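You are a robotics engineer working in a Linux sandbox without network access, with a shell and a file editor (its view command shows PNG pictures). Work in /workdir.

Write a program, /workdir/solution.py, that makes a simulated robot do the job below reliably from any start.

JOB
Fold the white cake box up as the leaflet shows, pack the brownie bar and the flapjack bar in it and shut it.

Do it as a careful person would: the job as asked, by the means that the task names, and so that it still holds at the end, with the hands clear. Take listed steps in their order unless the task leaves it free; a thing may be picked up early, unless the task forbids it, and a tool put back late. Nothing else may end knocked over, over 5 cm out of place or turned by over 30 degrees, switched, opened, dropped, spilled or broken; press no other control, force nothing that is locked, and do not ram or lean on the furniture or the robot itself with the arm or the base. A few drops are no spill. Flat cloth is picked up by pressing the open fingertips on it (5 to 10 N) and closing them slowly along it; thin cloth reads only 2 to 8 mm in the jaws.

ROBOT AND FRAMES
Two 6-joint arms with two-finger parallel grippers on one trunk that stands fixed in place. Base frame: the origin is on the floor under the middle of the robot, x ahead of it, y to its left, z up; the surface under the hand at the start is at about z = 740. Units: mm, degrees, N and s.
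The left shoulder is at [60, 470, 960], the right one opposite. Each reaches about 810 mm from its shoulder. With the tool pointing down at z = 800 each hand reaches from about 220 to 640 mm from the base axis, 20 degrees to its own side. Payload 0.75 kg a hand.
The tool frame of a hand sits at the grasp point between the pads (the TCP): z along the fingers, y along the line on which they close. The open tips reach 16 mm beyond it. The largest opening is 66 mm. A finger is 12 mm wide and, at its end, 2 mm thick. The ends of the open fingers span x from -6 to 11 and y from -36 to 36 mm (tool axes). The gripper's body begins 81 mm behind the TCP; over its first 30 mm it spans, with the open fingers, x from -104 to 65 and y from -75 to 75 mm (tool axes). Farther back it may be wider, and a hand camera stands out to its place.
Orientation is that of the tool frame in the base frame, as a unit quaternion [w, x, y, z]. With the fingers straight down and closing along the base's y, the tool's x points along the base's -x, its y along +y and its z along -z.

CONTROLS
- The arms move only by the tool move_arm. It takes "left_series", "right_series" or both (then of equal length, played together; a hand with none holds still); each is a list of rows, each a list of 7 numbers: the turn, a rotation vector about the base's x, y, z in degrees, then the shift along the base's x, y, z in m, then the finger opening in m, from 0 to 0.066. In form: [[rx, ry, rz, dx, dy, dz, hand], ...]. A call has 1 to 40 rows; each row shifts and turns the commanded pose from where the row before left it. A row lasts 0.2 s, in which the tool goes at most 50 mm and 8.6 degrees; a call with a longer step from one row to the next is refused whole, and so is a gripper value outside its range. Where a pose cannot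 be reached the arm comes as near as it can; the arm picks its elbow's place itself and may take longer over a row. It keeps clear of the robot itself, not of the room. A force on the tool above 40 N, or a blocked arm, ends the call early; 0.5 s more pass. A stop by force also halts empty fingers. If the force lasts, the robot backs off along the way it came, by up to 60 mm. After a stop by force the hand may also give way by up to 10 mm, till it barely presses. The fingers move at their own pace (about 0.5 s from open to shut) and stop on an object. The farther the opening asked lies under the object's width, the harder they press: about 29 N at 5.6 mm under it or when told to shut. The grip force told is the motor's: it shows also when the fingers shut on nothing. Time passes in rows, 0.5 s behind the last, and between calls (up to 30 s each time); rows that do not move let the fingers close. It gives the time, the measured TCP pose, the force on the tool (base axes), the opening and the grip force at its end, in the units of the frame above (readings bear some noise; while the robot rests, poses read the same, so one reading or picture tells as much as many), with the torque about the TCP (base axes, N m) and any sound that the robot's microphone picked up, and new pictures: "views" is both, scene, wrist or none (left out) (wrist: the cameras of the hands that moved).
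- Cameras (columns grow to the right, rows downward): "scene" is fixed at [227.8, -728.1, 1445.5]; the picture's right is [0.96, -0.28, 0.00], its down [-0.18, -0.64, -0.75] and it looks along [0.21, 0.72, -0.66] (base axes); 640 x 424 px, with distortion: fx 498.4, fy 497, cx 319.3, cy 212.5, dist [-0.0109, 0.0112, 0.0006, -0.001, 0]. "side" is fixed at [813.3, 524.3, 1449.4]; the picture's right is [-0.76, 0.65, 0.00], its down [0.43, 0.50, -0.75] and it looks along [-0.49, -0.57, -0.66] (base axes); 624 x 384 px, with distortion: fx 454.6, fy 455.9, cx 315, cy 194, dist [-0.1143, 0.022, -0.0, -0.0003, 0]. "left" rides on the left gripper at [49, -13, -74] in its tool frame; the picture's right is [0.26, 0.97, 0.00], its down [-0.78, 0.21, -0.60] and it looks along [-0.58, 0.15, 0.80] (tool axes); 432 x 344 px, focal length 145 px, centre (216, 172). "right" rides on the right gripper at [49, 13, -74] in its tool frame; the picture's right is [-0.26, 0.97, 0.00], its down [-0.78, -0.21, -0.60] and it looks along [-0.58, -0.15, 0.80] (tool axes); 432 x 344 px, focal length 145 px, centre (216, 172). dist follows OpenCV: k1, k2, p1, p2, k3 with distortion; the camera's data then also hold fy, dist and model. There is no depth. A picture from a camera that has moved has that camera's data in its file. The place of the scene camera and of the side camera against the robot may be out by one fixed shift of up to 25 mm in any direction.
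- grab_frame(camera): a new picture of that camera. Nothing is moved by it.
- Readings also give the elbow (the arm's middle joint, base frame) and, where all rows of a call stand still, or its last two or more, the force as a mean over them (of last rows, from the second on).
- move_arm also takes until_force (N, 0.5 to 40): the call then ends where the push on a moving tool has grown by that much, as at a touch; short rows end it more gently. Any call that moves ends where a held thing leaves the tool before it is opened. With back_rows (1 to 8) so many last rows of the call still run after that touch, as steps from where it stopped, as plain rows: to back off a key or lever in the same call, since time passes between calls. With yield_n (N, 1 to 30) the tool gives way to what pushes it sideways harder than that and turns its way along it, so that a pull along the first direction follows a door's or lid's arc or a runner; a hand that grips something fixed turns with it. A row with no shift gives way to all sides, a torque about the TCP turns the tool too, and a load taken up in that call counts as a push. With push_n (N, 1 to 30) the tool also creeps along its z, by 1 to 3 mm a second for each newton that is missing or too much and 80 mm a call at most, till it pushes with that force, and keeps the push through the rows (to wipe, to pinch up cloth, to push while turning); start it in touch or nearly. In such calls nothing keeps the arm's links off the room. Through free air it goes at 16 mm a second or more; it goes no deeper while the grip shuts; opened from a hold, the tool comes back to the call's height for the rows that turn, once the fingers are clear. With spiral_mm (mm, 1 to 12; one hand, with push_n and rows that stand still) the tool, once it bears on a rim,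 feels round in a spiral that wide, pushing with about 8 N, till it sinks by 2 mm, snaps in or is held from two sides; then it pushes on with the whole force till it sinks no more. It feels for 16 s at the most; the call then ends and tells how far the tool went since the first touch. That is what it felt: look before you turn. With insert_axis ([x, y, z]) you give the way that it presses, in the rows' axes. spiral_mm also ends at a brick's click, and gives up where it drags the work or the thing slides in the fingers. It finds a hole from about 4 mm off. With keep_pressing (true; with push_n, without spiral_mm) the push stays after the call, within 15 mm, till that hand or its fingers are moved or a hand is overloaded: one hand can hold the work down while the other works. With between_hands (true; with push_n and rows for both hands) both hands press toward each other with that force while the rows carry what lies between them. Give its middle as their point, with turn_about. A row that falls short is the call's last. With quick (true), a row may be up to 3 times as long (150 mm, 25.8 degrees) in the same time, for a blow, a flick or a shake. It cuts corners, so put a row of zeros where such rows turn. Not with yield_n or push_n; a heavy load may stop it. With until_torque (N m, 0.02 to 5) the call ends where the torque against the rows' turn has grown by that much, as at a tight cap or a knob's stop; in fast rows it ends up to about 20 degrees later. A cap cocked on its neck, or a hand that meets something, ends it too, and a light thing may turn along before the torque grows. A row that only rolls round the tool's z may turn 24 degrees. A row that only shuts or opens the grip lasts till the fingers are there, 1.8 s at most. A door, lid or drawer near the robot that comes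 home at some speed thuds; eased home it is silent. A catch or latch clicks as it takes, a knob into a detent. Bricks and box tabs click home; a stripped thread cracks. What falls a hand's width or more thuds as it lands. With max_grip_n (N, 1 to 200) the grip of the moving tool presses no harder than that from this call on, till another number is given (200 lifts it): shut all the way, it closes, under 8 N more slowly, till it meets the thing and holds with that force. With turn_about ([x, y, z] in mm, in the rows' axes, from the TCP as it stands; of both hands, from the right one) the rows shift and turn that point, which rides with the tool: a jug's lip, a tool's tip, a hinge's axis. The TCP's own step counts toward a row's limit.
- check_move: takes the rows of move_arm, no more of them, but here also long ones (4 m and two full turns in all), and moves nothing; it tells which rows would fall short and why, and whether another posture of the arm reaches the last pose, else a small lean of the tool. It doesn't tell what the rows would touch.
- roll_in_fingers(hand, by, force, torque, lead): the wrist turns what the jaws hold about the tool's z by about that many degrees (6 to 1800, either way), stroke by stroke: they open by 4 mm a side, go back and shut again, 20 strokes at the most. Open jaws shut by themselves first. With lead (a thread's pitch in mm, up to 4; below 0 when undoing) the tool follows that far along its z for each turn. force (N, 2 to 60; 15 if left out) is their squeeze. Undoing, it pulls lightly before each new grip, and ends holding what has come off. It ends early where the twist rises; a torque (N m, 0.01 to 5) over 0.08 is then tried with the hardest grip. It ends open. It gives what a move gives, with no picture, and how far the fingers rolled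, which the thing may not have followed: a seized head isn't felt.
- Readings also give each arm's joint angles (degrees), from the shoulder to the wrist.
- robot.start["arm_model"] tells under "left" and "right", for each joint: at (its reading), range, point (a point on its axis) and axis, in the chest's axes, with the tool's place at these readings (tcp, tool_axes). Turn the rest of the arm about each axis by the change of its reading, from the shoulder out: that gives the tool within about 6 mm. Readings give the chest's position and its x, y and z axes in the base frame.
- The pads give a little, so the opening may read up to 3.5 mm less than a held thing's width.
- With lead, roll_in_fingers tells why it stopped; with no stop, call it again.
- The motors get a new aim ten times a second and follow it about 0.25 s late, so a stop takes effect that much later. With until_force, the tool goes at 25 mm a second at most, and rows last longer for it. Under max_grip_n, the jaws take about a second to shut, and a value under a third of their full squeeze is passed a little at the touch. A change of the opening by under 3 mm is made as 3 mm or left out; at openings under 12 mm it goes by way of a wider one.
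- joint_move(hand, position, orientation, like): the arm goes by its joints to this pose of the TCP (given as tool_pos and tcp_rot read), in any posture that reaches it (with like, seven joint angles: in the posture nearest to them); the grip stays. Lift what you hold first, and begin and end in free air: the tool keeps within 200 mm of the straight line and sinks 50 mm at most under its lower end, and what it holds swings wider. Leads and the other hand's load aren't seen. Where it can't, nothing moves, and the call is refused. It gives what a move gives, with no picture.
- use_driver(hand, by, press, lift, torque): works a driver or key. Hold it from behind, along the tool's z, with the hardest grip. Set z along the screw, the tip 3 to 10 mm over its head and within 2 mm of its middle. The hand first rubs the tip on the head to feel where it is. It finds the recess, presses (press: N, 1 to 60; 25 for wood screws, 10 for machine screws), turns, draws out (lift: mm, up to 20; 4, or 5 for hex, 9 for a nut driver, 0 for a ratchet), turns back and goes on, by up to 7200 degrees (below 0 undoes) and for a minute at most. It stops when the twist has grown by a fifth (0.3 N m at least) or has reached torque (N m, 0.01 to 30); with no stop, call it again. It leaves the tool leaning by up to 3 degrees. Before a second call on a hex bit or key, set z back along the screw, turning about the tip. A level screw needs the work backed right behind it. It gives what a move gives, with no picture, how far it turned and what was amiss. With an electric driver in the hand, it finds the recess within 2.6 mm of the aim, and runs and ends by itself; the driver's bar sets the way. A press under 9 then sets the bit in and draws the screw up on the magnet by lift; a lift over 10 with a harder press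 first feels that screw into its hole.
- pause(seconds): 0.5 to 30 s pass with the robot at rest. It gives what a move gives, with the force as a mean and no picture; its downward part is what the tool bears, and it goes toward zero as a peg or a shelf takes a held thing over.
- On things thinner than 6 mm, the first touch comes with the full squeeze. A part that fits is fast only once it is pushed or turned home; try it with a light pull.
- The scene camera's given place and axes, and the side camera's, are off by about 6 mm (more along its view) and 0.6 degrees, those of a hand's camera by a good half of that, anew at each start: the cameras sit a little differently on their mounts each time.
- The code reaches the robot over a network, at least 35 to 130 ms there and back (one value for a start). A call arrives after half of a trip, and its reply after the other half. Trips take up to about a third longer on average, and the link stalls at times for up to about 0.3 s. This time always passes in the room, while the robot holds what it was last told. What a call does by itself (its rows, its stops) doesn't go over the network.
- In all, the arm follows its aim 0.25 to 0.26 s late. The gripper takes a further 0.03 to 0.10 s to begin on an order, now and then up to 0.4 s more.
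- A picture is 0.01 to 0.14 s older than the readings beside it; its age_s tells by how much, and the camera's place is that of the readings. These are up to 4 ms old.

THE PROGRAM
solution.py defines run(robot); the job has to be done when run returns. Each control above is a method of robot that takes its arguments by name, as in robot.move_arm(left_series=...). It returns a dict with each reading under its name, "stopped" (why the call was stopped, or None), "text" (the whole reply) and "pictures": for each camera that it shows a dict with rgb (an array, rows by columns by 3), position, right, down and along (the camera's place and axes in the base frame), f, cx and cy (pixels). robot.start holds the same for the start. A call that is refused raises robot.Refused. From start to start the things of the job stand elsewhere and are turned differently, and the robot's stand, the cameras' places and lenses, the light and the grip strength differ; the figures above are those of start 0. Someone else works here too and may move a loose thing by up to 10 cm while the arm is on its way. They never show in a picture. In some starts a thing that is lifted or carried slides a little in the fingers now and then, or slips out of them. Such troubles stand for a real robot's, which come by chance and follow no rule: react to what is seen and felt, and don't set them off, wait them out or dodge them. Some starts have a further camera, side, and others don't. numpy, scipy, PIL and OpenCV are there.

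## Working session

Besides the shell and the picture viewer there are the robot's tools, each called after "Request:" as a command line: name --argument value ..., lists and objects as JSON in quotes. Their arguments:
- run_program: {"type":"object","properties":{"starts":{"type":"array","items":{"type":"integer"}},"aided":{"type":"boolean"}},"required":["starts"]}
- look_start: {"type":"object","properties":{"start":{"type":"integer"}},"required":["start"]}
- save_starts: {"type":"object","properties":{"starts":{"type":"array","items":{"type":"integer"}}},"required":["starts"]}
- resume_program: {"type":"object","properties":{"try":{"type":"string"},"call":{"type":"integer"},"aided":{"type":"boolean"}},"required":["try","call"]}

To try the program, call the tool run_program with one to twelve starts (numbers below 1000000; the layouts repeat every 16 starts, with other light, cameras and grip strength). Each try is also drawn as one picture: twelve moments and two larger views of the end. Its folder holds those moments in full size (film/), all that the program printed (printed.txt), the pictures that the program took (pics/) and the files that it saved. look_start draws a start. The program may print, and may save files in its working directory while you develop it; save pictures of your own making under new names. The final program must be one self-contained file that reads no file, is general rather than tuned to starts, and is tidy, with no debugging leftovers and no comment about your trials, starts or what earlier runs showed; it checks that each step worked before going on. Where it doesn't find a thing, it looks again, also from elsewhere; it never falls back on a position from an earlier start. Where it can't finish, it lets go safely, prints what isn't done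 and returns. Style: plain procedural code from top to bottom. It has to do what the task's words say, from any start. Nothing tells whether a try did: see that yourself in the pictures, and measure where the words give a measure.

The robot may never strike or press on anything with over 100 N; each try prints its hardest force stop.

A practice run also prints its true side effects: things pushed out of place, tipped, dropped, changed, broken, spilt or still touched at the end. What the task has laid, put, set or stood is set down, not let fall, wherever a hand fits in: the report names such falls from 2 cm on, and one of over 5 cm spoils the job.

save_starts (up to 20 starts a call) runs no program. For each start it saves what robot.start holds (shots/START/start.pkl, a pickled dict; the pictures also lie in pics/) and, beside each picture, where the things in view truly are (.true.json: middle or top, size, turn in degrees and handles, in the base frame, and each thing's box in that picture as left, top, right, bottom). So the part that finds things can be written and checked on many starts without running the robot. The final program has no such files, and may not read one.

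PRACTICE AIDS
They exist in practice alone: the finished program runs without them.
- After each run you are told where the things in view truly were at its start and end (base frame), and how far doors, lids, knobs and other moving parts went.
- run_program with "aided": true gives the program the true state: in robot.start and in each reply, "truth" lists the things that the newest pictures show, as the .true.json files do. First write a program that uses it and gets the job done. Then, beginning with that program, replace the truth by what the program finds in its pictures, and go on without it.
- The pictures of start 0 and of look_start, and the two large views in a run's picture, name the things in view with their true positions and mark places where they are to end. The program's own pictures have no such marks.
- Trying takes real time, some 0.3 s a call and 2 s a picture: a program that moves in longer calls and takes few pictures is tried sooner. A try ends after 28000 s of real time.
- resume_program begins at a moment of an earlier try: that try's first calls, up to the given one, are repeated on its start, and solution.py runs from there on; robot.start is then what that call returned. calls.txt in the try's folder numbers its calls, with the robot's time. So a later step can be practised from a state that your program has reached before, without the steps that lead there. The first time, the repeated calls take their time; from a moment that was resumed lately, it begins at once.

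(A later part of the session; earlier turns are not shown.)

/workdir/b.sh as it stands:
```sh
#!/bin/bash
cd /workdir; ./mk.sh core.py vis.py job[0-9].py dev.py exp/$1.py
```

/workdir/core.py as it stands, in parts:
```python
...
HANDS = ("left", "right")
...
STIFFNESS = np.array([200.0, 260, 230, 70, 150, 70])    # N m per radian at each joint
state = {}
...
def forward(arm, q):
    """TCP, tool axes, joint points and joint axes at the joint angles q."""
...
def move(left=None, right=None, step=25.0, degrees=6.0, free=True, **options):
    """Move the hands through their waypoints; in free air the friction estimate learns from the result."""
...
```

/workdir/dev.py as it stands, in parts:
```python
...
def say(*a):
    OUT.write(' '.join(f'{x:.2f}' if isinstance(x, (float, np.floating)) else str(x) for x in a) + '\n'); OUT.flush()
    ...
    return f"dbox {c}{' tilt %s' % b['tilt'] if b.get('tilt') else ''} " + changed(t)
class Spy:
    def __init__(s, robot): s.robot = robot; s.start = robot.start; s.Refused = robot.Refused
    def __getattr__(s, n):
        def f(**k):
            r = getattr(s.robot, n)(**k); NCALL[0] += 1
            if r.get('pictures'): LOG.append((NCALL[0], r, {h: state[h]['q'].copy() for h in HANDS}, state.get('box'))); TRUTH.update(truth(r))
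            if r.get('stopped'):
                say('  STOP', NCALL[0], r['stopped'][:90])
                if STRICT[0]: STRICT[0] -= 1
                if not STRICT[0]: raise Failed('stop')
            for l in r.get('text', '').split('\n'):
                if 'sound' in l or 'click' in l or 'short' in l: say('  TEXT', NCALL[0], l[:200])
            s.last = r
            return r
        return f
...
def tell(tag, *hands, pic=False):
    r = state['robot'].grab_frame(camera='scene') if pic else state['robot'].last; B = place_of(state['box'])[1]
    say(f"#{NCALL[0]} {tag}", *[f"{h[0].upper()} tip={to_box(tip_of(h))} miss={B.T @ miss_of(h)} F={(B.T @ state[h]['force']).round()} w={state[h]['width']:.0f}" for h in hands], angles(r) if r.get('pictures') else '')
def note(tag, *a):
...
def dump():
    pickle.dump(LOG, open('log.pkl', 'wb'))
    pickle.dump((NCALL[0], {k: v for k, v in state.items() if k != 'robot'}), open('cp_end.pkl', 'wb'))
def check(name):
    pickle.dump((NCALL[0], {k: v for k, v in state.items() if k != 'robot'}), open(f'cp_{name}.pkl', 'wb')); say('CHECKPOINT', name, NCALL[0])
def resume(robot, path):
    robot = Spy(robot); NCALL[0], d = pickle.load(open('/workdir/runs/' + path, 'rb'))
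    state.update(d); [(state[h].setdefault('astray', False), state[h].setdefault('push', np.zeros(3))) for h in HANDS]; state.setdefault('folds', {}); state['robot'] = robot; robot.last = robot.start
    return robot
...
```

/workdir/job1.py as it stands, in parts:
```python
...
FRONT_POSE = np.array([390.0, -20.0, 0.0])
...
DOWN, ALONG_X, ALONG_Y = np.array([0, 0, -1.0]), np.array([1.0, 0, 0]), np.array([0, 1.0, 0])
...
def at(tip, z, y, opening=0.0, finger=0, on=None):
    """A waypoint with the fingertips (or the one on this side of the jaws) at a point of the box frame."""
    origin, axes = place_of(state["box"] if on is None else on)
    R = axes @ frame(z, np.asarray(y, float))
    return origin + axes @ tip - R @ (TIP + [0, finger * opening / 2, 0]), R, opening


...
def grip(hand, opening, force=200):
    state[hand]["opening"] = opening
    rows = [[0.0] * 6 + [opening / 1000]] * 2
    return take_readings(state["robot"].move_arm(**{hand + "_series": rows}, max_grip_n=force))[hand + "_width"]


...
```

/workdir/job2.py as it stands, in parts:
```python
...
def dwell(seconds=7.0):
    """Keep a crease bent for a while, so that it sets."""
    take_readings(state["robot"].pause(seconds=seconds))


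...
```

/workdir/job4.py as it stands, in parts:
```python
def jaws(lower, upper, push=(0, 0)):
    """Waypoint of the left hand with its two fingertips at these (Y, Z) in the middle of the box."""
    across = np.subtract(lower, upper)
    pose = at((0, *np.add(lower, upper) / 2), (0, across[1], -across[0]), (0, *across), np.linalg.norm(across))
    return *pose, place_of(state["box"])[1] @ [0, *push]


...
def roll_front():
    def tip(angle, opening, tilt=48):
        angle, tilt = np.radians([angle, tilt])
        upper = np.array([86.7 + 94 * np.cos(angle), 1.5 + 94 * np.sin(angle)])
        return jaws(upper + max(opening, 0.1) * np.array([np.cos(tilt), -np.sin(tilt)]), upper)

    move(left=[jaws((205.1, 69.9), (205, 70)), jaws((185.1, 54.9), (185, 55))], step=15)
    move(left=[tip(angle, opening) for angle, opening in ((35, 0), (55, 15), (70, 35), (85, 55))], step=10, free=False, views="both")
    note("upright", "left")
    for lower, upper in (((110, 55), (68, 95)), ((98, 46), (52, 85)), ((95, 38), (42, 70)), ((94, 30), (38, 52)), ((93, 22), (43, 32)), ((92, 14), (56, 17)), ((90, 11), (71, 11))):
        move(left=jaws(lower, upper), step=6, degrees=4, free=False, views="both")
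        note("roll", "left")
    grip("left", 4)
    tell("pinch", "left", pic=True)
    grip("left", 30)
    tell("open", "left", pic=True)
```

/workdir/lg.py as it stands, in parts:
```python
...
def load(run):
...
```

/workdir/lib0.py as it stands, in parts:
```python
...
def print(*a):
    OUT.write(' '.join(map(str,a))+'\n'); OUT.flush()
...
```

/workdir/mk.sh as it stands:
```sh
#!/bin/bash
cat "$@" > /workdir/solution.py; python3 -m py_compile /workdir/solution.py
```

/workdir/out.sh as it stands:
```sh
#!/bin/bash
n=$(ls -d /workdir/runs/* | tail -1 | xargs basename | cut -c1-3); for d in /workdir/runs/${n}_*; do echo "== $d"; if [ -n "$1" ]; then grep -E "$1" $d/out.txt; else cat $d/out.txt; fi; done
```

```bash
cd /workdir && cat vis.py
```

```text
# ---------------------------------------------------------------- the blank

# Box frame: origin under the middle of the floor, Y toward the front wall, X across, Z up.
CARD = 3.0
BAR = np.array([46.0, 100.0, 18.0])
BAR_END = np.array([(-23, 19), (23, 19), (23, 50), (-23, 50)], float)


def panels():
    """Each panel of the flat blank: its parent, the direction away from its hinge, and its corners from the hinge round."""
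    def whole(*half):
        return list(half) + [(-x, y) for x, y in half[::-1]]

    table = {"floor": (None, (0, 0), whole((81.5, -86.7), (81.5, 86.7))),
             "front": ("floor", (0, 1), whole((83.3, 86.7), (83.3, 139.7))),
             "top": ("front", (0, 1), whole((83.3, 139.7), (83.3, 146.3))),
             "inner": ("top", (0, 1), whole((79.2, 146.3), (76.1, 198.8), (62, 198.8), (62, 201.7), (28, 201.7), (28, 198.8))),
             "back": ("floor", (0, -1), whole((81.8, -86.7), (81.8, -139.7))),
             "lid": ("back", (0, -1), whole((77.1, -139.7), (77.1, -303))),
             "flap": ("lid", (0, -1), whole((72.7, -303), (60.7, -347.9)))}
    ear = np.array([(83, 83.2), (83, 143.6), (123, 143.6), (133.1, 123.5), (133.1, 83.2)])
    wing = np.array([(77.1, -145.5), (91.7, -150.7), (106.6, -166.6), (122.4, -195.2), (122.4, -278.9), (77.1, -296.6)])
    for side in (-1, 1):
        table["side", side] = "floor", (side, 0), np.array([(81.5, -84), (135, -84), (135, 84), (81.5, 84)]) * [side, 1]
        table["wing", side] = "lid", (side, 0), wing * [side, 1]
        for end in (-1, 1):
            table["ear", side, end] = ("side", side), (0, end), ear * [side, end]
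    return {name: (parent, np.array([*outward, 0.0]), np.c_[corners, np.full(len(corners), CARD / 2)])
            for name, (parent, outward, corners) in table.items()}


def border(corners, spacing=6.0):
    """Points round a panel, with the border's direction at each."""
    points, along = [], []
    for a, b in zip(corners, np.roll(corners, -1, 0)):
        length = np.linalg.norm(b - a)
        if length > 10:
            for t in np.linspace(2.5 / length, 1 - 2.5 / length, max(2, int(length / spacing))):
                points.append(a + t * (b - a))
                along.append((b - a) / length)
    return np.array(points), np.array(along)


PANELS = panels()
BORDERS = {name: border(corners) for name, (_, _, corners) in PANELS.items()}


def place_of(pose):
    """Origin and axes of something that lies on the table at (x, y, yaw in degrees)."""
    return np.array([pose[0], pose[1], TABLE]), turn([0, 0, np.radians(pose[2])])


def folded(pose, folds):
    """Origin and axes that take each panel from the flat blank to its place, with the creases at these angles."""
    places = {"floor": place_of(pose)}
    for name, (parent, outward, corners) in PANELS.items():
        if parent:
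            origin, axes = places[parent]
            bent = axes @ turn(np.array([outward[1], -outward[0], 0]) * np.radians(folds.get(name, 0)))
            places[name] = origin + (axes - bent) @ corners[0], bent
    return places


# ---------------------------------------------------------------- cameras

def views_in(reply):
    """The pictures of a reply, each with its camera's data and its pixels sorted by colour."""
    views = []
    for name, picture in (reply.get("pictures") or {}).items():
        view = {key: picture[key] for key in ("f", "fy", "cx", "cy", "dist") if key in picture}
        place = np.array(picture["position"], float)
        axes = Rotation.from_matrix(np.column_stack([picture["right"], picture["down"], picture["along"]])).as_matrix()
        if name in HANDS:
            arm = state[name]
            p, R = forward(arm, arm["q"])[:2]
            place, axes = arm.setdefault("mount", (R.T @ (place - p), R.T @ axes))
            view["q"] = arm["q"].copy()
        else:
            state.setdefault(name, {"cal": np.zeros(6)})
        rgb = np.asarray(picture["rgb"], np.float32)
        soft = cv2.GaussianBlur(rgb, (0, 0), 1.2)
        light = soft.mean(2)
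        bright = light > np.percentile(light, 92)
        tint = np.log((soft[..., 1] + 4) / (soft[..., 0] + 4))
        tint -= np.percentile(tint[bright], 30)
        blue = np.log((soft[..., 2] + 4) / (soft[..., 1] + 4))
        blue -= np.median(blue[bright & (np.abs(tint) < 0.05)])
        view.update(name=name, place=place, axes=axes, rgb=rgb, red=cv2.GaussianBlur(rgb[..., 0], (0, 0), 0.6),
                    table=(tint > 0.14) & (light > 25),
                    card=(np.abs(tint) < 0.08) & (light > 0.55 * np.percentile(light, 95)),
                    brownie=(tint < -0.15) & (blue > -0.3) & (light > 20), flapjack=(tint < -0.06) & (blue < -0.4))
        views.append(view)
    return views


def camera_pose(view, cal=None):
    cal = state[view["name"]]["cal"] if cal is None else cal
    p, R = true_pose(state[view["name"]], view["q"], cal) if "q" in view else (np.zeros(3), np.eye(3))
    return p + R @ (view["place"] + cal[-6:-3]), R @ turn(np.radians(cal[-3:])) @ view["axes"]


def project(view, points, pose=None):
    """Pixel (column, row) of each point; far outside the picture for points behind the camera."""
    place, axes = pose or camera_pose(view)
    local = (points - place) @ axes
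    x, y = (local[..., :2] / np.maximum(local[..., 2:], 1e-3)).T
    if "dist" in view:
        k1, k2, p1, p2, k3 = view["dist"]
        r = np.minimum(x * x + y * y, 1.5)
        gain = 1 + k1 * r + k2 * r ** 2 + k3 * r ** 3
        x, y = x * gain + 2 * p1 * x * y + p2 * (r + 2 * x * x), y * gain + p1 * (r + 2 * y * y) + 2 * p2 * x * y
    return np.array([view["f"] * x + view["cx"], view.get("fy", view["f"]) * y + view["cy"]]).T - 0.5


def sample(image, pixels, order=1):
    pixels = pixels.clip(-9, 3000)
    return map_coordinates(image, [pixels[..., 1], pixels[..., 0]], output=np.float32, order=order, cval=0)


def table_grid(middle, reach, cell):
    """Points on the table round (x, y), rows along x and columns along y."""
    x, y = np.meshgrid(*(np.arange(m - r, m + r, cell) for m, r in zip(middle, reach)), indexing="ij")
    return np.dstack([x, y, np.full(x.shape, TABLE)])


def best_match(seen, grid, shapes, margin, yaws):
    """Score and pose (x, y, yaw) at which `seen` is highest inside the shapes and lowest round them."""
    cell = grid[1, 0, 0] - grid[0, 0, 0]
    reach = int((np.linalg.norm(np.vstack(shapes), axis=1).max() + margin) / cell) + 1
    seen = np.pad(seen.astype(np.float32), reach)
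    disc = cv2.getStructuringElement(cv2.MORPH_ELLIPSE, (2 * int(margin / cell) + 1,) * 2)
    best = (-np.inf, None)
    for yaw in yaws:
        inside = np.zeros((2 * reach + 1, 2 * reach + 1), np.uint8)
        for shape in shapes:
            corners = shape @ place_of((0, 0, yaw))[1][:2, :2].T / cell + reach
            cv2.fillPoly(inside, [np.round(corners[:, ::-1] * 16).astype(np.int32)], 1, shift=4)
        around = cv2.dilate(inside, disc) - inside
        score = cv2.matchTemplate(seen, (inside / inside.sum() - around / around.sum()).astype(np.float32), cv2.TM_CCORR)
        spot = np.unravel_index(score.argmax(), score.shape)
        if score[spot] > best[0]:
            best = (score[spot], np.array([*grid[spot][:2], yaw]))
    return best


def search_bar(views, name, near=None, floor=0.0):
    """Score (1 at best) and pose of a bar's two coloured ends; its length lies along the pose's Y."""
    def match(grid, yaws):
        seen, count = 0.0, 0.0
        for view in views:
            low, high = (project(view, grid + [0, 0, floor + height]) for height in (1, BAR[2] - 1))
            colour = np.minimum(sample(view[name], low), sample(view[name], high))
            other = np.maximum(*(sample(view["table"] | view["card"], pixels) for pixels in (low, high)))
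            weight = view["f"] / np.linalg.norm(grid - camera_pose(view)[0], axis=2)
            seen, count = seen + colour * weight, count + np.maximum(colour, other) * weight
        return best_match(seen / (count + 0.05), grid, [BAR_END, -BAR_END], 10, yaws)

    rough = match(table_grid(*((near[:2], (150, 150)) if near is not None else ((450, 0), (330, 560))), 4.0), range(0, 180, 10))[1]
    return match(table_grid(rough[:2], (75, 75), 1.0), rough[2] + np.arange(-10, 10.1, 1.0))


# ---------------------------------------------------------------- finding and measuring the box

def search_blank(views):
    """Score and rough pose of the flat blank: where its outline has card inside and table outside."""
    grid = table_grid((450, -100), (410, 700), 5.0)
    seen = sum(sample(view["card"] * 1.0 - view["table"], project(view, grid), 0) for view in views)
    return best_match(np.clip(seen, -1.5, 1.5), grid, [corners[:, :2] for _, _, corners in PANELS.values()], 25, range(-180, 180, 4))


def silhouette(view, places, camera):
    """The pixels that the box covers."""
    mask = np.zeros(view["red"].shape, np.uint8)
    for name, (origin, axes) in places.items():
        corners = PANELS[name][2]
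        ring = np.linspace(corners, np.roll(corners, -1, 0), 8, axis=1).reshape(-1, 3) @ axes.T + origin
        pixels = project(view, ring, camera).clip(-4000, 4000)
        cv2.fillPoly(mask, [np.round(pixels * 16).astype(np.int32)], 1, shift=4)
    return cv2.morphologyEx(mask, cv2.MORPH_CLOSE, np.ones((3, 3), np.uint8))


def find_edges(view, places, names, reach):
    """The points of the panels' outline that show as card against table within `reach` pixels, and where they show."""
    camera, edges = camera_pose(view), []
    covered = silhouette(view, places, camera)
    steps = np.arange(-reach - 4, reach + 4.01, 0.5)
    for name in names:
        (origin, axes), (flat, along) = places[name], BORDERS[name]
        flat = flat + [0, 0, np.sign((camera[0] - origin) @ axes[:, 2] - CARD / 2)]
        pixels = project(view, origin + flat @ axes.T, camera)
        normal = (project(view, origin + (flat + along) @ axes.T, camera) - pixels)[:, ::-1] * [-1, 1]
        normal /= np.linalg.norm(normal, axis=1)[:, None] + 1e-9
        normal *= (sample(covered, pixels - 3.5 * normal, 0) - sample(covered, pixels + 3.5 * normal, 0))[:, None]
        line = pixels[:, None] + steps[None, :, None] * normal[:, None]
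        red = sample(view["red"], line)
        drop = (red[:, 7:-9] - red[:, 9:-7]) * sample(view["table"], line[:, 16:], 0) * sample(view["card"], line[:, :-16], 0)
        k = drop.argmax(1).clip(1, drop.shape[1] - 2)
        a, b, c = (drop[np.arange(len(k)), k + i] for i in (-1, 0, 1))
        found = (b > 8) & (a > 0) & (c > 0) & (b >= a) & (b >= c)
        offset = steps[k + 8] + 0.5 * np.clip(0.5 * (a - c) / np.minimum(a - 2 * b + c, -1e-6), -1, 1)
        edges.append((name, flat[found], (pixels + offset[:, None] * normal)[found], normal[found]))
    return edges


def edge_errors(view, edges, places, cal):
    points = np.vstack([places[name][0] + flat @ places[name][1].T for name, flat, _, _ in edges])
    seen, normal = (np.vstack([edge[i] for edge in edges]) for i in (2, 3))
    return ((project(view, points, camera_pose(view, cal)) - seen) * normal).sum(1)


ARM_DOUBT = np.array([0.5, 0.5, 0.5, 2.5, 2.5, 2.5, 0.4, 0.4, 0.4, 5, 5, 3, 4, 4, 4, 0.7, 0.7, 0.7])
CAMERA_DOUBT = np.array([15, 15, 15, 0.7, 0.7, 0.7])


def fit_box(views, reaches, creases=(), names=PANELS, calibrate=False):
    """Fit the box's pose and the angles of some creases, and if asked the errors of arms and cameras, to the pictures.

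    Returns how many edge points of each picture agree with the fit."""
    def places_at(x):
        return folded(x[:3], {**state["folds"], **dict(zip(creases, x[3:]))})

    cameras = sorted({view["name"] for view in views}) if calibrate else []
    shape = 3 + len(creases)
    sizes = np.cumsum([shape] + [len(state[camera]["cal"]) for camera in cameras])
    slots = {camera: np.arange(sizes[i], sizes[i + 1]) for i, camera in enumerate(cameras)}
    x = np.concatenate([state["box"], [state["folds"].get(name, 0) for name in creases]] + [state[camera]["cal"] for camera in cameras])
    prior = np.concatenate([x[:shape], np.zeros(len(x) - shape)])
    doubt = np.concatenate([[30, 30, 10], [3] * len(creases)] + [ARM_DOUBT if camera in HANDS else CAMERA_DOUBT for camera in cameras])
    for reach in reaches:
        scale = max(0.5, reach / 6)
        found = [find_edges(view, places_at(x), names, reach) for view in views]
        for _ in range(3):
            H, g, agreeing = np.diag(1.0 / doubt ** 2), (x - prior) / doubt ** 2, []
            trials = [places_at(y) for y in x[:shape] + 0.01 * np.eye(shape + 1, shape, -1)]
            for view, edges in zip(views, found):
                cal, slot = (x[slots[view["name"]]], slots[view["name"]]) if calibrate else (None, np.arange(0))
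                errors = np.array([edge_errors(view, edges, places, cal) for places in trials]
                                  + [edge_errors(view, edges, trials[0], cal + step) for step in 0.01 * np.eye(len(slot))])
                e, J, slot = errors[0], (errors[1:] - errors[0]).T / 0.01, np.r_[0:shape, slot]
                weight = 1 / (1 + (e / scale) ** 2) / max(1.0, scale) ** 2
                H[np.ix_(slot, slot)] += J.T @ (J * weight[:, None])
                g[slot] += J.T @ (e * weight)
                agreeing.append(int((np.abs(e) < 1.5).sum()))
            x = x - np.linalg.solve(H, g)
        state["box"] = x[:3]
        state["folds"].update(zip(creases, x[3:shape]))
        for camera in cameras:
            state[camera]["cal"] = x[slots[camera]]
    return np.array(agreeing)
```

```bash
cd /workdir && cat runs/047_start13/out.txt; ls runs/047_start13 runs/047_start13/pics | head -80; cat mont.py; cat d1.py; cat dr.py
```

```text
#258 located [176  29   3] [388.6 -31.1  -2.6] RS=88 LS=90 RFE=88 LFE=88 RBE=88 LBE=88 | true dbox [-1.6  1.1 -0.4] RS=90 LS=88 RFE=88 LFE=87 RBE=86 LBE=87
#264 pinned L tip=[  0.1 170.6   1.2] miss=[ 0.1 -1.2  0.5] F=[ 9. -7. 25.] w=60 
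#265 edge L tip=[ -0.3 170.2   1. ] miss=[-0.3 -0.   0.2] F=[ 1. -3. 21.] w=55 
#266 tipped L tip=[ -0.5 164.5  17.9] miss=[-0.5 -0.7  0.4] F=[-7. 12. 22.] w=53 dbox [-1.6  1.1 -0.4] RFE=90 LFE=93 WT=9 IW=30
#268 off L tip=[  0.7 171.2  69.1] miss=[ 0.7 -2.4  0.2] F=[ 13. -15.  -3.] w=66 dbox [-1.6  1.1 -0.4] LS=89 RFE=88 LFE=88 WT=0 IW=8
#271 located [181  11   3] [388.3 -31.3  -2.6] RS=88 LS=90 RFE=88 LFE=88 RBE=88 LBE=88 | true dbox [-1.3  1.3 -0.4] 
#273 under L tip=[ -1.1 171.3  27.1] miss=[-1.1  3.  -3.3] F=[ 1.  2. -8.] w=52 dbox [-1.3  1.3 -0.4] FW=3 WT=1 IW=11
#274 up L tip=[ -2.1 142.   72.2] miss=[-2.1  4.7 -4. ] F=[-1.  4. -8.] w=52 dbox [-1.3  1.3 -0.4] FW=25 WT=9 IW=21
#275 up L tip=[  0.6  64.5 104.6] miss=[ 0.6  3.8 -1.5] F=[-9. 10.  4.] w=52 dbox [-1.3  1.3 -0.4] RFE=89 LFE=89 FW=86 WT=6 IW=17
#277 free L tip=[ -1.9 194.9 105.8] miss=[-1.9  1.6 -2.6] F=[10. -6. -7.] w=52 dbox [-1.3  1.3 -0.4] RFE=88 LFE=88 FW=46 WT=1 IW=11
CHECKPOINT raised 277
#279 upright L tip=[  1.1 114.3  73.8] miss=[ 1.1  1.  -0.9] F=[-8.  7.  5.] w=55 dbox [-1.3  1.3 -0.4] RFE=89 LFE=89 FW=81 WT=3 IW=12
#280 roll L tip=[ 1.7 91.8 73.7] miss=[ 1.7  2.8 -1.3] F=[-9.  8.  4.] w=58 dbox [-1.3  1.3 -0.4] RFE=90 LFE=90 FW=90 WT=8 IW=19
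#281 roll L tip=[ 1.9 78.6 65. ] miss=[ 1.9  3.6 -0.5] F=[-10.  13.   5.] w=60 dbox [-1.3  1.3 -0.4] WT=24 IW=28
#282 roll L tip=[ 2.1 71.1 55.9] miss=[2.1 2.6 1.9] F=[-10.  11.   4.] w=60 dbox [-1.3  1.3 -0.4] WT=45
#283 roll L tip=[ 1.6 68.1 44.2] miss=[1.6 2.1 3.2] F=[-10.  12.   5.] w=61 dbox [-1.3  1.3 -0.4] WT=66
#284 roll L tip=[ 1.5 68.5 30.4] miss=[1.5 0.5 3.4] F=[-9. 11.  5.] w=51 dbox [-1.3  1.3 -0.4] WT=91
  STOP 285 stopped in row 4 (left hand): the held thing left the tool; the commanded pose is now the 
#285 roll L tip=[ 0.8 72.1 22.1] miss=[0. 0. 0.] F=[-1.  1.  1.] w=36 dbox [-1.3  2.3 -0.4] WT=98 IW=42
#286 roll L tip=[ 1.3 76.5 27.4] miss=[ 1.3 -4.  16.4] F=[-10.  11.   3.] w=20 dbox [-1.3  0.3 -0.4] tilt 2 FW=89 WT=97 IW=63 BW=2
#288 pinch L tip=[ 1.5 76.7 27.5] miss=[ 1.5 -3.8 16.5] F=[-9.  9.  3.] w=19 dbox [-1.3  0.3 -0.4] tilt 2 WT=95 IW=65
#290 open L tip=[ 1.6 76.6 27.4] miss=[ 1.6 -3.9 16.4] F=[ 4. -5.  1.] w=28 dbox [-0.3  3.3 -0.4] WT=90 IW=56 BW=0
runs/047_start13:
calls.txt
cp_end.pkl
cp_raised.pkl
film
film.png
log.pkl
out.txt
pics
printed.txt
solution.py

runs/047_start13/pics:
301_right.json
301_right.png
302_scene.json
302_scene.png
303_left.json
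303_left.png
304_right.json
304_right.png
312_left.json
312_left.png
312_scene.json
312_scene.png
314_left.json
314_left.png
314_scene.json
314_scene.png
315_scene.json
315_scene.png
316_left.json
316_left.png
317_right.json
317_right.png
319_left.json
319_left.png
319_scene.json
319_scene.png
320_left.json
320_left.png
320_scene.json
320_scene.png
321_left.json
321_left.png
321_scene.json
321_scene.png
323_left.json
323_left.png
323_scene.json
323_scene.png
325_left.json
325_left.png
325_scene.json
325_scene.png
326_left.json
326_left.png
326_scene.json
326_scene.png
327_left.json
327_left.png
327_scene.json
327_scene.png
328_left.json
328_left.png
328_scene.json
328_scene.png
329_left.json
329_left.png
329_scene.json
329_scene.png
330_left.json
330_left.png
330_scene.json
330_scene.png
331_left.json
331_left.png
331_scene.json
331_scene.png
332_left.json
import sys,cv2,numpy as np
# mont.py out cols scale files...
out,cols,sc=sys.argv[1],int(sys.argv[2]),float(sys.argv[3])
ims=[]
for f in sys.argv[4:]:
    crop=None
    if '@' in f: f,c=f.split('@'); crop=list(map(int,c.split(',')))
    im=cv2.imread(f)
    if crop: im=im[crop[1]:crop[3],crop[0]:crop[2]]
    im=(255*(im/255.)**0.7).astype('u1')
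    im=cv2.resize(im,None,fx=sc,fy=sc,interpolation=cv2.INTER_CUBIC if sc>1 else cv2.INTER_AREA)
    cv2.putText(im,f.split('/')[-1][:-4],(3,12),0,0.42,(0,255,255),1); ims.append(im)
h=max(i.shape[0] for i in ims); w=max(i.shape[1] for i in ims)
M=np.zeros((h*((len(ims)+cols-1)//cols),w*cols,3),'u1')
for k,i in enumerate(ims): M[k//cols*h:k//cols*h+i.shape[0],k%cols*w:k%cols*w+i.shape[1]]=i
cv2.imwrite(out,M)
STRICT=[0]
def locate_box(*a): pass
def force_lead(*a): return np.zeros(6)
def note(tag,*a):
    if tag in("off","free","pinched","press","upright","dragged","roll"): robot.report(tag)
def resume(*a):
    state["box"]=globals().get("POSE",state["box"]).copy()
    rest(*HANDS); state['folds'].update({('side',s):88 for s in(1,-1)}); state['folds'].update({('ear',s,e):-12 for s in(1,-1) for e in (1,-1)}); return robot
def dump(): pass
def say(*a): print(*a)
exec(open(sys.argv[-1].replace('d1.py','exp/'+__import__('os').environ['E']+'.py')).read()); run(robot)
import sys,dry,numpy as np
src=''.join(open(f).read() for f in sys.argv[1:-1]); exec(src)
np.set_printoptions(precision=1,suppress=True)
def dead_band(arm,q): return np.zeros((2,6))
def bear(*a): pass
def note(*a): pass
def tell(*a,**k): pass
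def check(*a): pass
def say(*a): pass
def need(*a): pass
robot=dry.Dry(globals()); set_up(robot); state['box']=SIDES_POSE.copy()
exec(open(sys.argv[-1]).read())
```

View /workdir/start0/pics/000_scene.png

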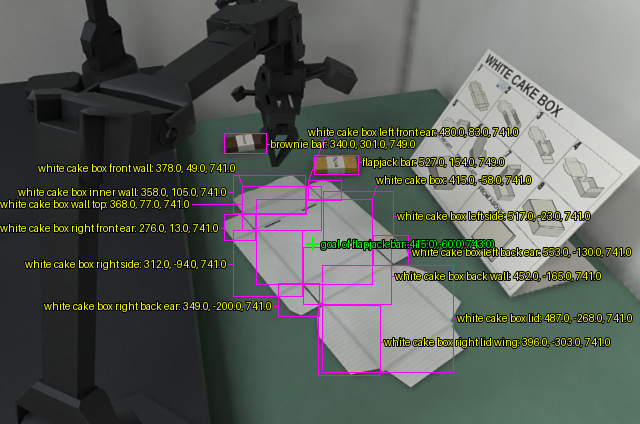

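```bash
cd /workdir && python3 - <<'E'
s=open('dev.py').read()
s=s.replace("""        def f(**k):
            r = getattr(s.robot, n)(**k); NCALL[0] += 1
""","""        def f(**k):
            if hasattr(s, '_arm'): AIMS.append((NCALL[0], {h: (state[h]['q'].copy(), state[h]['aim'].copy(), state[h]['lead'].copy(), s._arm.get(h + '_wrist_force'), s._arm.get(h + '_ft_torque')) for h in HANDS}))
            r = getattr(s.robot, n)(**k); NCALL[0] += 1
            if 'left_wrist_force' in r: s._arm = r
""")
s=s.replace("class Spy:\n    def __init__(s, robot): s.robot = robot;","AIMS = []\nclass Spy:\n    def __init__(s, robot): s._arm = robot.start; s.robot = robot;")
s=s.replace("    pickle.dump(LOG, open('log.pkl', 'wb'))","    pickle.dump(LOG, open('log.pkl', 'wb')); pickle.dump(AIMS, open('aims.pkl', 'wb'))")
open('dev.py','w').write(s)
s=open('job4.py').read()
s=s.replace("""((93, 22), (43, 32)), ((92, 14), (56, 17)), ((90, 11), (71, 11))):
        move(left=jaws(lower, upper), step=6, degrees=4, free=False, views="both")
        note("roll", "left")
    grip("left", 4)
    tell("pinch", "left", pic=True)
""","""((93, 22), (43, 32)), ((99, 16), (49, 20)), ((105, 11), (55, 12))):
        move(left=jaws(lower, upper), step=6, degrees=4, free=False, views="both")
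        note("roll", "left")
    check("low")
    for opening in (36, 26, 18, 12, 4):
        grip("left", opening)
        tell("pinch", "left", pic=True)
        move(left=at((0, 84, 10), DOWN, ALONG_Y, opening), free=False)
        note("centre", "left")
""")
open('job4.py','w').write(s)
E
cat > exp/e25.py <<'E'
POSE=FRONT_POSE
def run(robot):
    robot=resume(robot,'047_start13/cp_raised.pkl'); STRICT[0]=2
    try:
        roll_front()
    except Failed as e: say('FAILED',e)
    finally: dump()
E
./b.sh e25; tail -12 runs/047_start13/calls.txt | cut -c1-400
```

```text
279 566.7 s move_arm
280 568.4 s move_arm
281 569.8 s move_arm
282 571.2 s move_arm
283 572.5 s move_arm
284 573.9 s move_arm
285 575.6 s move_arm
286 577.0 s move_arm
287 578.0 s move_arm
288 578.0 s grab_frame
289 580.2 s move_arm
290 580.3 s grab_frame
```

Request:
resume_program --try "047_start13" --call 277 --aided true

```text
start 13: the program ran to its end; ended at 589 s after 26 calls; force stops 0; side effects: cake box is still touched; cake box inner is still touched; picture: runs/048_start13/film.png
truly, at the start (base frame, mm): white cake box middle [364.0, -102.0, 742.0], turned 156.0 degrees; brownie bar middle [355.0, 180.0, 749.0], turned 138.0 degrees; white cake box inside top [363.0, -104.0, 743.0], turned 156.0 degrees; flapjack bar middle [493.0, 163.0, 749.0], turned 89.0 degrees; white cake box back wall middle [318.0, -206.0, 742.0], turned to -0.0 degrees (shut 90.0, open 0.0); white cake box right side middle [264.0, -59.0, 742.0], turned to 0.0 degrees (shut 90.0, open 0.0); white cake box right back ear middle [220.0, -162.0, 742.0], turned to 0.0 degrees (shut 90.0, open 0.0); white cake box left side middle [463.0, -146.0, 742.0], turned to -0.0 degrees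 (shut 90.0, open 0.0); white cake box front wall middle [409.0, 2.0, 742.0], turned to -0.0 degrees (shut 90.0, open 0.0); white cake box left back ear middle [418.0, -249.0, 742.0], turned to 0.0 degrees (shut 90.0, open 0.0); white cake box right front ear middle [310.0, 44.0, 742.0], turned to -0.0 degrees (shut 90.0, open 0.0); white cake box wall top middle [421.0, 29.0, 742.0], turned to 0.0 degrees (shut 90.0, open 0.0); white cake box lid middle [275.0, -305.0, 741.0], turned to 0.0 degrees (shut 90.0, open 0.0); white cake box left front ear middle [508.0, -42.0, 742.0], turned to 0.0 degrees (shut 90.0, open 0.0); white cake box right lid wing middle [184.0, -269.0, 742.0], turned to 0.0 degrees (shut 90.0, open 0.0); white cake box inner wall middle [433.0, 56.0, 742.0], turned to 0.0 degrees (shut 90.0, open 0.0)
truly, at the end (base frame, mm): white cake box middle [387.0, -28.0, 741.0], turned 177.0 degrees; brownie bar middle [473.0, 296.0, 749.0], turned 81.0 degrees; white cake box inside top [387.0, -30.0, 743.0], turned 177.0 degrees; flapjack bar middle [328.0, 292.0, 749.0], turned 89.0 degrees; white cake box inner wall middle [390.0, 43.0, 772.0], turned to 81.1 degrees (shut 90.0, open 0.0); white cake box front wall middle [391.0, 59.0, 768.0], turned to 88.3 degrees (shut 90.0, open 0.0); white cake box wall top middle [391.0, 56.0, 795.0], turned to 78.8 degrees (shut 90.0, open 0.0); white cake box right front ear middle [339.0, 57.0, 768.0], turned to 89.5 degrees (shut 90.0, open 0.0); white cake box left back ear middle [435.0, -115.0, 768.0], turned to 87.0 degrees (shut 90.0, open 0.0); white cake box right back ear middle [331.0, -111.0, 768.0], turned to 86.4 degrees (shut 90.0, open 0.0); white cake box back wall middle [382.0, -142.0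, 742.0], turned to 0.2 degrees (shut 90.0, open 0.0); white cake box left side middle [468.0, -32.0, 768.0], turned to 90.0 degrees (shut 90.0, open 0.0); white cake box right side middle [306.0, -25.0, 768.0], turned to 90.3 degrees (shut 90.0, open 0.0); white cake box lid middle [377.0, -249.0, 742.0], turned to -0.2 degrees (shut 90.0, open 0.0); white cake box left lid wing middle [474.0, -257.0, 742.0], turned to 0.1 degrees (shut 90.0, open 0.0); white cake box right lid wing middle [279.0, -248.0, 742.0], turned to 0.1 degrees (shut 90.0, open 0.0)
truly, parts that move: white cake box back wall turns from 90 (shut) to 0 (open) degrees: -0 at the start, -0 to 0.2 on the way, 0.2 at the end; white cake box right side turns from 90 (shut) to 0 (open) degrees: 0 at the start, 0 to 90.3 on the way, 90.3 at the end; white cake box right back ear turns from 90 (shut) to 0 (open) degrees: 0 at the start, 0 to 86.4 on the way, 86.4 at the end; white cake box left side turns from 90 (shut) to 0 (open) degrees: -0 at the start, -0 to 90 on the way, 90 at the end; white cake box front wall turns from 90 (shut) to 0 (open) degrees: -0 at the start, -0.1 to 90.5 on the way, 88.3 at the end; white cake box left back ear turns from 90 (shut) to 0 (open) degrees: 0 at the start, 0 to 87 on the way, 87 at the end; white cake box right front ear turns from 90 (shut) to 0 (open) degrees: -0 at the start, -0 to 90.2 on the way, 89.5 at the end; white cake box wall top turns from 90 (shut) to 0 (open) degrees: 0 at the start, 0 to 98 on the way, 78.8 at the end
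```

```bash
cd /workdir && ./out.sh
```

```text
== /workdir/runs/048_start13
#279 upright L tip=[  1.6 113.8  74. ] miss=[ 1.6  0.5 -0.7] F=[-9.  8.  4.] w=55 dbox [-1.3  1.3 -0.4] RS=90 LS=89 RFE=89 RBE=86 LBE=87 FW=81 WT=3 IW=12
#280 roll L tip=[ 1.6 91.  73.7] miss=[ 1.6  2.  -1.3] F=[-8.  9.  3.] w=58 dbox [-1.3  1.3 -0.4] FW=90 WT=9 IW=19
#281 roll L tip=[ 1.4 78.5 65. ] miss=[ 1.4  3.5 -0.5] F=[-10.  12.   5.] w=60 dbox [-1.3  1.3 -0.4] WT=24 IW=27
#282 roll L tip=[ 2.1 71.1 56.3] miss=[2.1 2.6 2.3] F=[-10.  12.   4.] w=60 dbox [-1.3  1.3 -0.4] WT=44
#283 roll L tip=[ 2.  67.5 44.3] miss=[2.  1.5 3.3] F=[-10.  12.   3.] w=61 dbox [-1.3  1.3 -0.4] WT=66
#284 roll L tip=[ 1.7 68.  31.2] miss=[1.7 0.  4.2] F=[-10.  12.   5.] w=51 dbox [-1.3  1.3 -0.4] WT=90
#285 roll L tip=[ 1.1 72.3 23.8] miss=[ 1.1 -1.7  5.8] F=[-10.  13.   4.] w=51 dbox [-1.3  1.3 -0.4] LS=90 WT=98 IW=33
#286 roll L tip=[ 0.6 77.3 17.4] miss=[ 0.6 -2.7  5.9] F=[-9. 11.  6.] w=51 dbox [-1.3  1.3 -0.4] IW=44
CHECKPOINT low 286
#288 pinch L tip=[-0.1 76.6 16.4] miss=[-0.1 -3.4  4.9] F=[-8.  8.  6.] w=36 dbox [-1.3  1.3 -0.4] IW=53
#289 centre L tip=[-0.1 79.7 14.3] miss=[-0.1 -4.3  4.3] F=[-0. -3.  4.] w=36 
#291 pinch L tip=[ 0.  78.8 14.3] miss=[ 0.  -5.2  4.3] F=[-4.  1.  6.] w=27 dbox [-1.3  2.3 -0.4] FW=89 IW=63
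#292 centre L tip=[ 0.1 78.8 14.3] miss=[ 0.1 -5.2  4.3] F=[-3. -0.  6.] w=27 
#294 pinch L tip=[-0.1 78.6 14.4] miss=[-0.1 -5.4  4.4] F=[ 1. -8.  8.] w=22 dbox [-1.3  3.3 -0.4] WT=94 IW=68
#295 centre L tip=[-0.1 78.7 14.4] miss=[-0.1 -5.3  4.4] F=[-1. -6.  8.] w=22 
#297 pinch L tip=[-0.  79.2 14.3] miss=[-0.  -4.8  4.3] F=[-0. -5.  8.] w=21 dbox [-1.3  3.3 -0.4] WT=90 IW=74
#298 centre L tip=[-0.1 79.3 14.5] miss=[-0.1 -4.7  4.5] F=[ 0. -4.  8.] w=20 
#300 pinch L tip=[-0.1 79.4 14.5] miss=[-0.1 -4.6  4.5] F=[-1. -3.  8.] w=20 dbox [-1.3  3.3 -0.4] WT=88 IW=76
#301 centre L tip=[-0.1 80.6 14.7] miss=[-0.1 -3.4  4.7] F=[-5.  2.  9.] w=18 
#303 open L tip=[-0.2 80.5 14.8] miss=[-0.2 -3.5  4.8] F=[-0.  0.  0.] w=30 dbox [-1.3  3.3 -0.4] WT=79 IW=81
```

```bash
cd /workdir && ls runs/048_start13/pics/*.png | tr '\n' ' '; cd runs/048_start13/pics; python3 /workdir/mont.py /workdir/v/a.png 2 2.5 $(ls *scene.png | tail -7 | sed -n '1p;3p;6p;7p' | sed 's/$/@200,120,440,300/')
```

```text
runs/048_start13/pics/326_left.png runs/048_start13/pics/326_scene.png runs/048_start13/pics/328_left.png runs/048_start13/pics/328_scene.png runs/048_start13/pics/329_left.png runs/048_start13/pics/329_scene.png runs/048_start13/pics/330_left.png runs/048_start13/pics/330_scene.png runs/048_start13/pics/331_left.png runs/048_start13/pics/331_scene.png runs/048_start13/pics/332_left.png runs/048_start13/pics/332_scene.png runs/048_start13/pics/333_left.png runs/048_start13/pics/333_scene.png runs/048_start13/pics/334_left.png runs/048_start13/pics/334_scene.png runs/048_start13/pics/335_left.png runs/048_start13/pics/335_scene.png runs/048_start13/pics/337_scene.png runs/048_start13/pics/340_scene.png runs/048_start13/pics/343_scene.png runs/048_start13/pics/346_scene.png runs/048_start13/pics/349_scene.png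 runs/048_start13/pics/352_scene.png 
```

View /workdir/v/a.png

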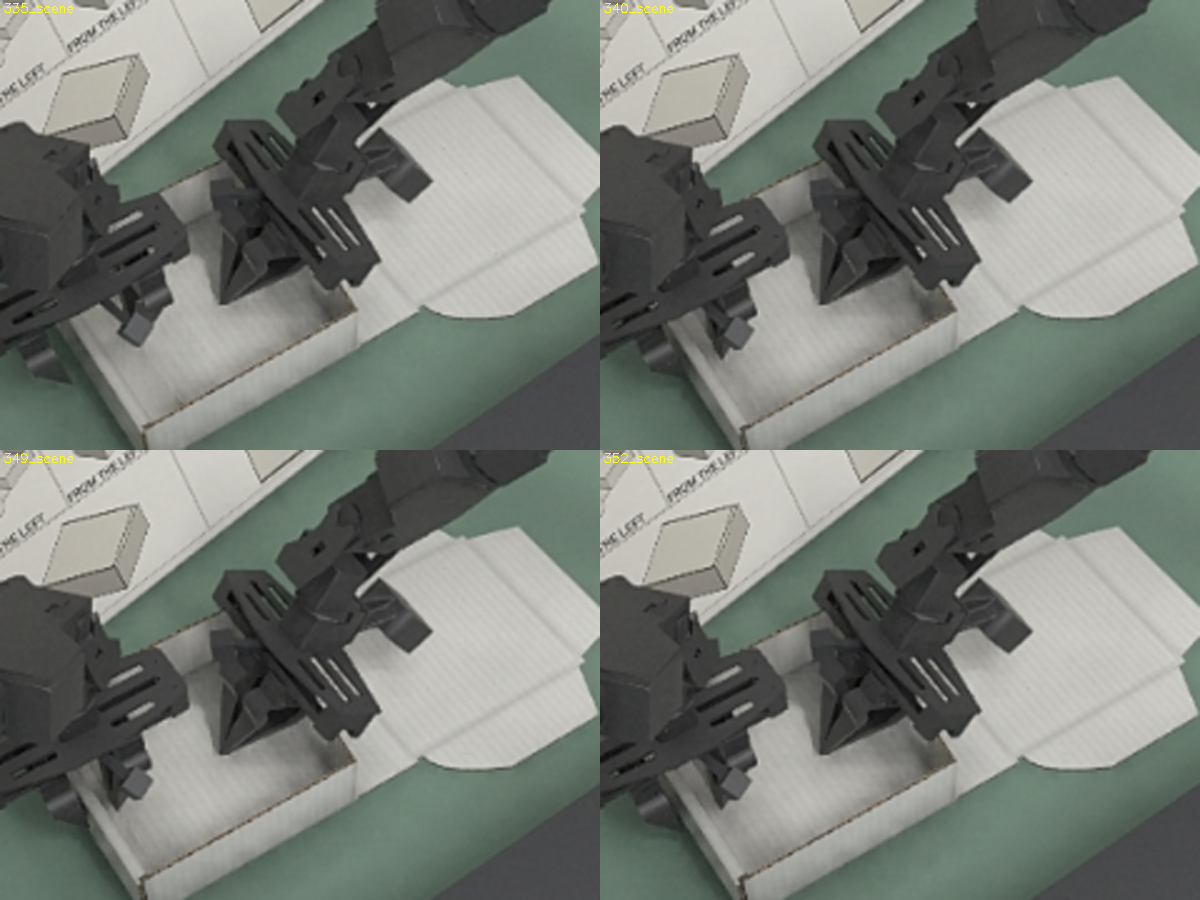

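```bash
cd /workdir && cat > t3.py <<'E'
import sys,pickle
exec(open('core.py').read())
np.set_printoptions(precision=2,suppress=True,linewidth=200)
d=sys.argv[1]
A=pickle.load(open(d+'/aims.pkl','rb')); state.update(pickle.load(open(d+'/cp_end.pkl','rb'))[1])
for h in HANDS:
  for n,a in A[::1 if h=='left' else 5]:
    q,aim,lead,F,T=a[h]
    if F is None: continue
    p,R,pts,ax=forward(state[h],q)
    tau=-(np.cross(ax,p-pts)@np.array(F)/1000+ax@np.array(T))
    print(h[0],n,np.degrees(aim-q),np.degrees(tau/STIFFNESS),np.degrees(aim-q-tau/STIFFNESS))
E
python3 t3.py runs/048_start13
cat > exp/e26.py <<'E'
POSE=FRONT_POSE
def run(robot):
    robot=resume(robot,'048_start13/cp_end.pkl'); STRICT[0]=3
    try:
        for i in range(4):
            grip('left',0); dwell(2); tell('pinch','left',pic=True)
            grip('left',30); tell('open','left',pic=True)
    except Failed as e: say('FAILED',e)
    finally: dump()
E
./b.sh e26
```

```text
l 277 [-0.44 -2.74  0.34  0.05  0.6  -0.11] [ 0.38 -0.34  0.63 -0.5   0.86 -0.06] [-0.82 -2.4  -0.29  0.55 -0.26 -0.05]
l 278 [ 0.   -0.73 -0.31  1.02  0.18 -1.01] [-0.32  0.17 -0.67  0.59 -0.69  0.03] [ 0.33 -0.91  0.36  0.43  0.86 -1.04]
l 279 [ 0.17 -1.05 -0.03  0.9   0.02 -0.36] [-0.23  0.06 -0.76  0.77 -0.6   0.11] [ 0.4  -1.11  0.73  0.13  0.62 -0.47]
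l 280 [ 0.39 -1.11 -0.14  0.4  -0.28  0.02] [ 0.04  0.02 -0.79  0.56 -0.6  -0.03] [ 0.35 -1.12  0.65 -0.16  0.32  0.04]
l 281 [ 0.44 -0.85 -0.35  0.8  -0.3  -0.55] [ 0.03  0.05 -1.    0.65 -0.8   0.01] [ 0.41 -0.9   0.65  0.14  0.5  -0.56]
l 282 [ 0.53 -0.81  0.02  0.48 -0.24 -0.52] [ 0.08  0.01 -1.    0.44 -0.79 -0.06] [ 0.45 -0.82  1.02  0.04  0.55 -0.45]
l 283 [ 0.35 -0.73 -0.04  0.25  0.03 -0.08] [ 0.08 -0.11 -1.02  0.26 -0.9  -0.06] [ 0.27 -0.62  0.98 -0.01  0.92 -0.02]
l 284 [ 0.2  -1.04  0.7   0.19 -0.7  -0.17] [ 0.11  0.07 -0.9   0.13 -1.   -0.03] [ 0.1  -1.1   1.61  0.06  0.3  -0.14]
l 285 [ 0.04 -0.7   0.26  0.01 -0.   -0.29] [ 0.09 -0.02 -0.95  0.01 -1.05 -0.01] [-0.06 -0.67  1.2  -0.    1.05 -0.28]
l 286 [-0.04 -0.77  0.42 -0.12 -0.09  0.1 ] [ 0.01  0.24 -0.65 -0.13 -0.89 -0.03] [-0.04 -1.    1.07  0.01  0.8   0.13]
l 287 [-0.09 -1.08  0.8  -0.24 -0.4   0.09] [-0.19  0.28 -0.48 -0.16 -0.72  0.01] [ 0.1  -1.35  1.29 -0.08  0.33  0.09]
l 288 [-0.09 -1.08  0.8  -0.24 -0.4   0.09] [-0.19  0.28 -0.48 -0.16 -0.72  0.01] [ 0.1  -1.35  1.29 -0.08  0.33  0.09]
l 289 [-0.59 -0.9   0.91 -0.42 -0.38  0.18] [-0.32  0.64  0.53 -0.45  0.25 -0.04] [-0.27 -1.55  0.38  0.04 -0.63  0.22]
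l 290 [-0.63 -0.89  0.88 -0.47 -0.14  0.05] [-0.39  0.65  0.2  -0.59 -0.12 -0.05] [-0.23 -1.54  0.68  0.12 -0.03  0.1 ]
l 291 [-0.63 -0.89  0.88 -0.47 -0.14  0.05] [-0.39  0.65  0.2  -0.59 -0.12 -0.05] [-0.23 -1.54  0.68  0.12 -0.03  0.1 ]
l 292 [-0.62 -0.91  0.92 -0.47 -0.16  0.05] [-0.38  0.69  0.31 -0.53 -0.02 -0.03] [-0.24 -1.6   0.61  0.06 -0.14  0.09]
l 293 [-0.65 -0.9   0.93 -0.47 -0.18 -0.09] [-0.71  1.22  1.09 -0.78  0.55  0.01] [ 0.06 -2.13 -0.16  0.31 -0.73 -0.1 ]
l 294 [-0.65 -0.9   0.93 -0.47 -0.18 -0.09] [-0.71  1.22  1.09 -0.78  0.55  0.01] [ 0.06 -2.13 -0.16  0.31 -0.73 -0.1 ]
l 295 [-0.66 -0.93  0.99 -0.4  -0.27 -1.1 ] [-0.64  1.11  0.89 -0.82  0.37 -0.16] [-0.02 -2.04  0.1   0.42 -0.65 -0.94]
l 296 [-0.6  -0.92  0.95 -0.48 -0.32 -0.9 ] [-0.5   1.29  1.02 -0.76  0.51 -0.15] [-0.09 -2.21 -0.07  0.27 -0.83 -0.75]
l 297 [-0.6  -0.92  0.95 -0.48 -0.32 -0.9 ] [-0.5   1.29  1.02 -0.76  0.51 -0.15] [-0.09 -2.21 -0.07  0.27 -0.83 -0.75]
l 298 [-0.6  -0.88  0.91 -0.49 -0.32 -0.83] [-0.38  1.18  0.96 -0.66  0.5  -0.14] [-0.21 -2.07 -0.05  0.17 -0.82 -0.69]
l 299 [-0.59 -0.87  0.88 -0.49 -0.32 -0.82] [-0.37  1.13  0.82 -0.68  0.37 -0.14] [-0.22 -1.99  0.07  0.19 -0.68 -0.68]
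l 300 [-0.59 -0.87  0.88 -0.49 -0.32 -0.82] [-0.37  1.13  0.82 -0.68  0.37 -0.14] [-0.22 -1.99  0.07  0.19 -0.68 -0.68]
l 301 [-0.48 -0.9   0.97 -0.53 -0.67 -0.59] [-0.31  1.    0.34 -0.62 -0.15 -0.15] [-0.18 -1.9   0.63  0.1  -0.53 -0.43]
l 302 [-0.49 -0.89  0.98 -0.55 -0.68 -0.69] [ 0.01 -0.08 -0.11  0.1  -0.14  0.04] [-0.5  -0.82  1.08 -0.64 -0.55 -0.72]
r 277 [ 0.56  1.94  0.74 -2.98 -0.16  2.1 ] [ 0.19  2.86  1.71 -1.06  0.01  0.03] [ 0.37 -0.92 -0.97 -1.92 -0.16  2.07]
r 282 [ 0.56  1.88  0.85 -2.83 -0.28  2.09] [ 0.13  2.85  1.77 -1.07  0.03  0.08] [ 0.43 -0.98 -0.92 -1.76 -0.31  2.01]
r 287 [ 0.55  1.88  0.84 -2.84 -0.27  2.09] [ 0.16  2.91  1.83 -1.11  0.05  0.06] [ 0.39 -1.03 -0.99 -1.73 -0.32  2.03]
r 292 [ 0.54  1.89  0.85 -2.83 -0.28  2.07] [ 0.19  2.82  1.81 -1.08  0.05  0.06] [ 0.36 -0.93 -0.96 -1.76 -0.33  2.01]
r 297 [ 0.51  1.87  0.86 -2.84 -0.26  2.06] [ 0.06  2.81  1.81 -1.1   0.04  0.08] [ 0.46 -0.94 -0.94 -1.75 -0.3   1.98]
r 302 [ 0.5   1.87  0.86 -2.85 -0.25  2.05] [ 0.2   2.92  1.78 -1.06  0.07  0.06] [ 0.29 -1.05 -0.92 -1.79 -0.32  1.99]
```

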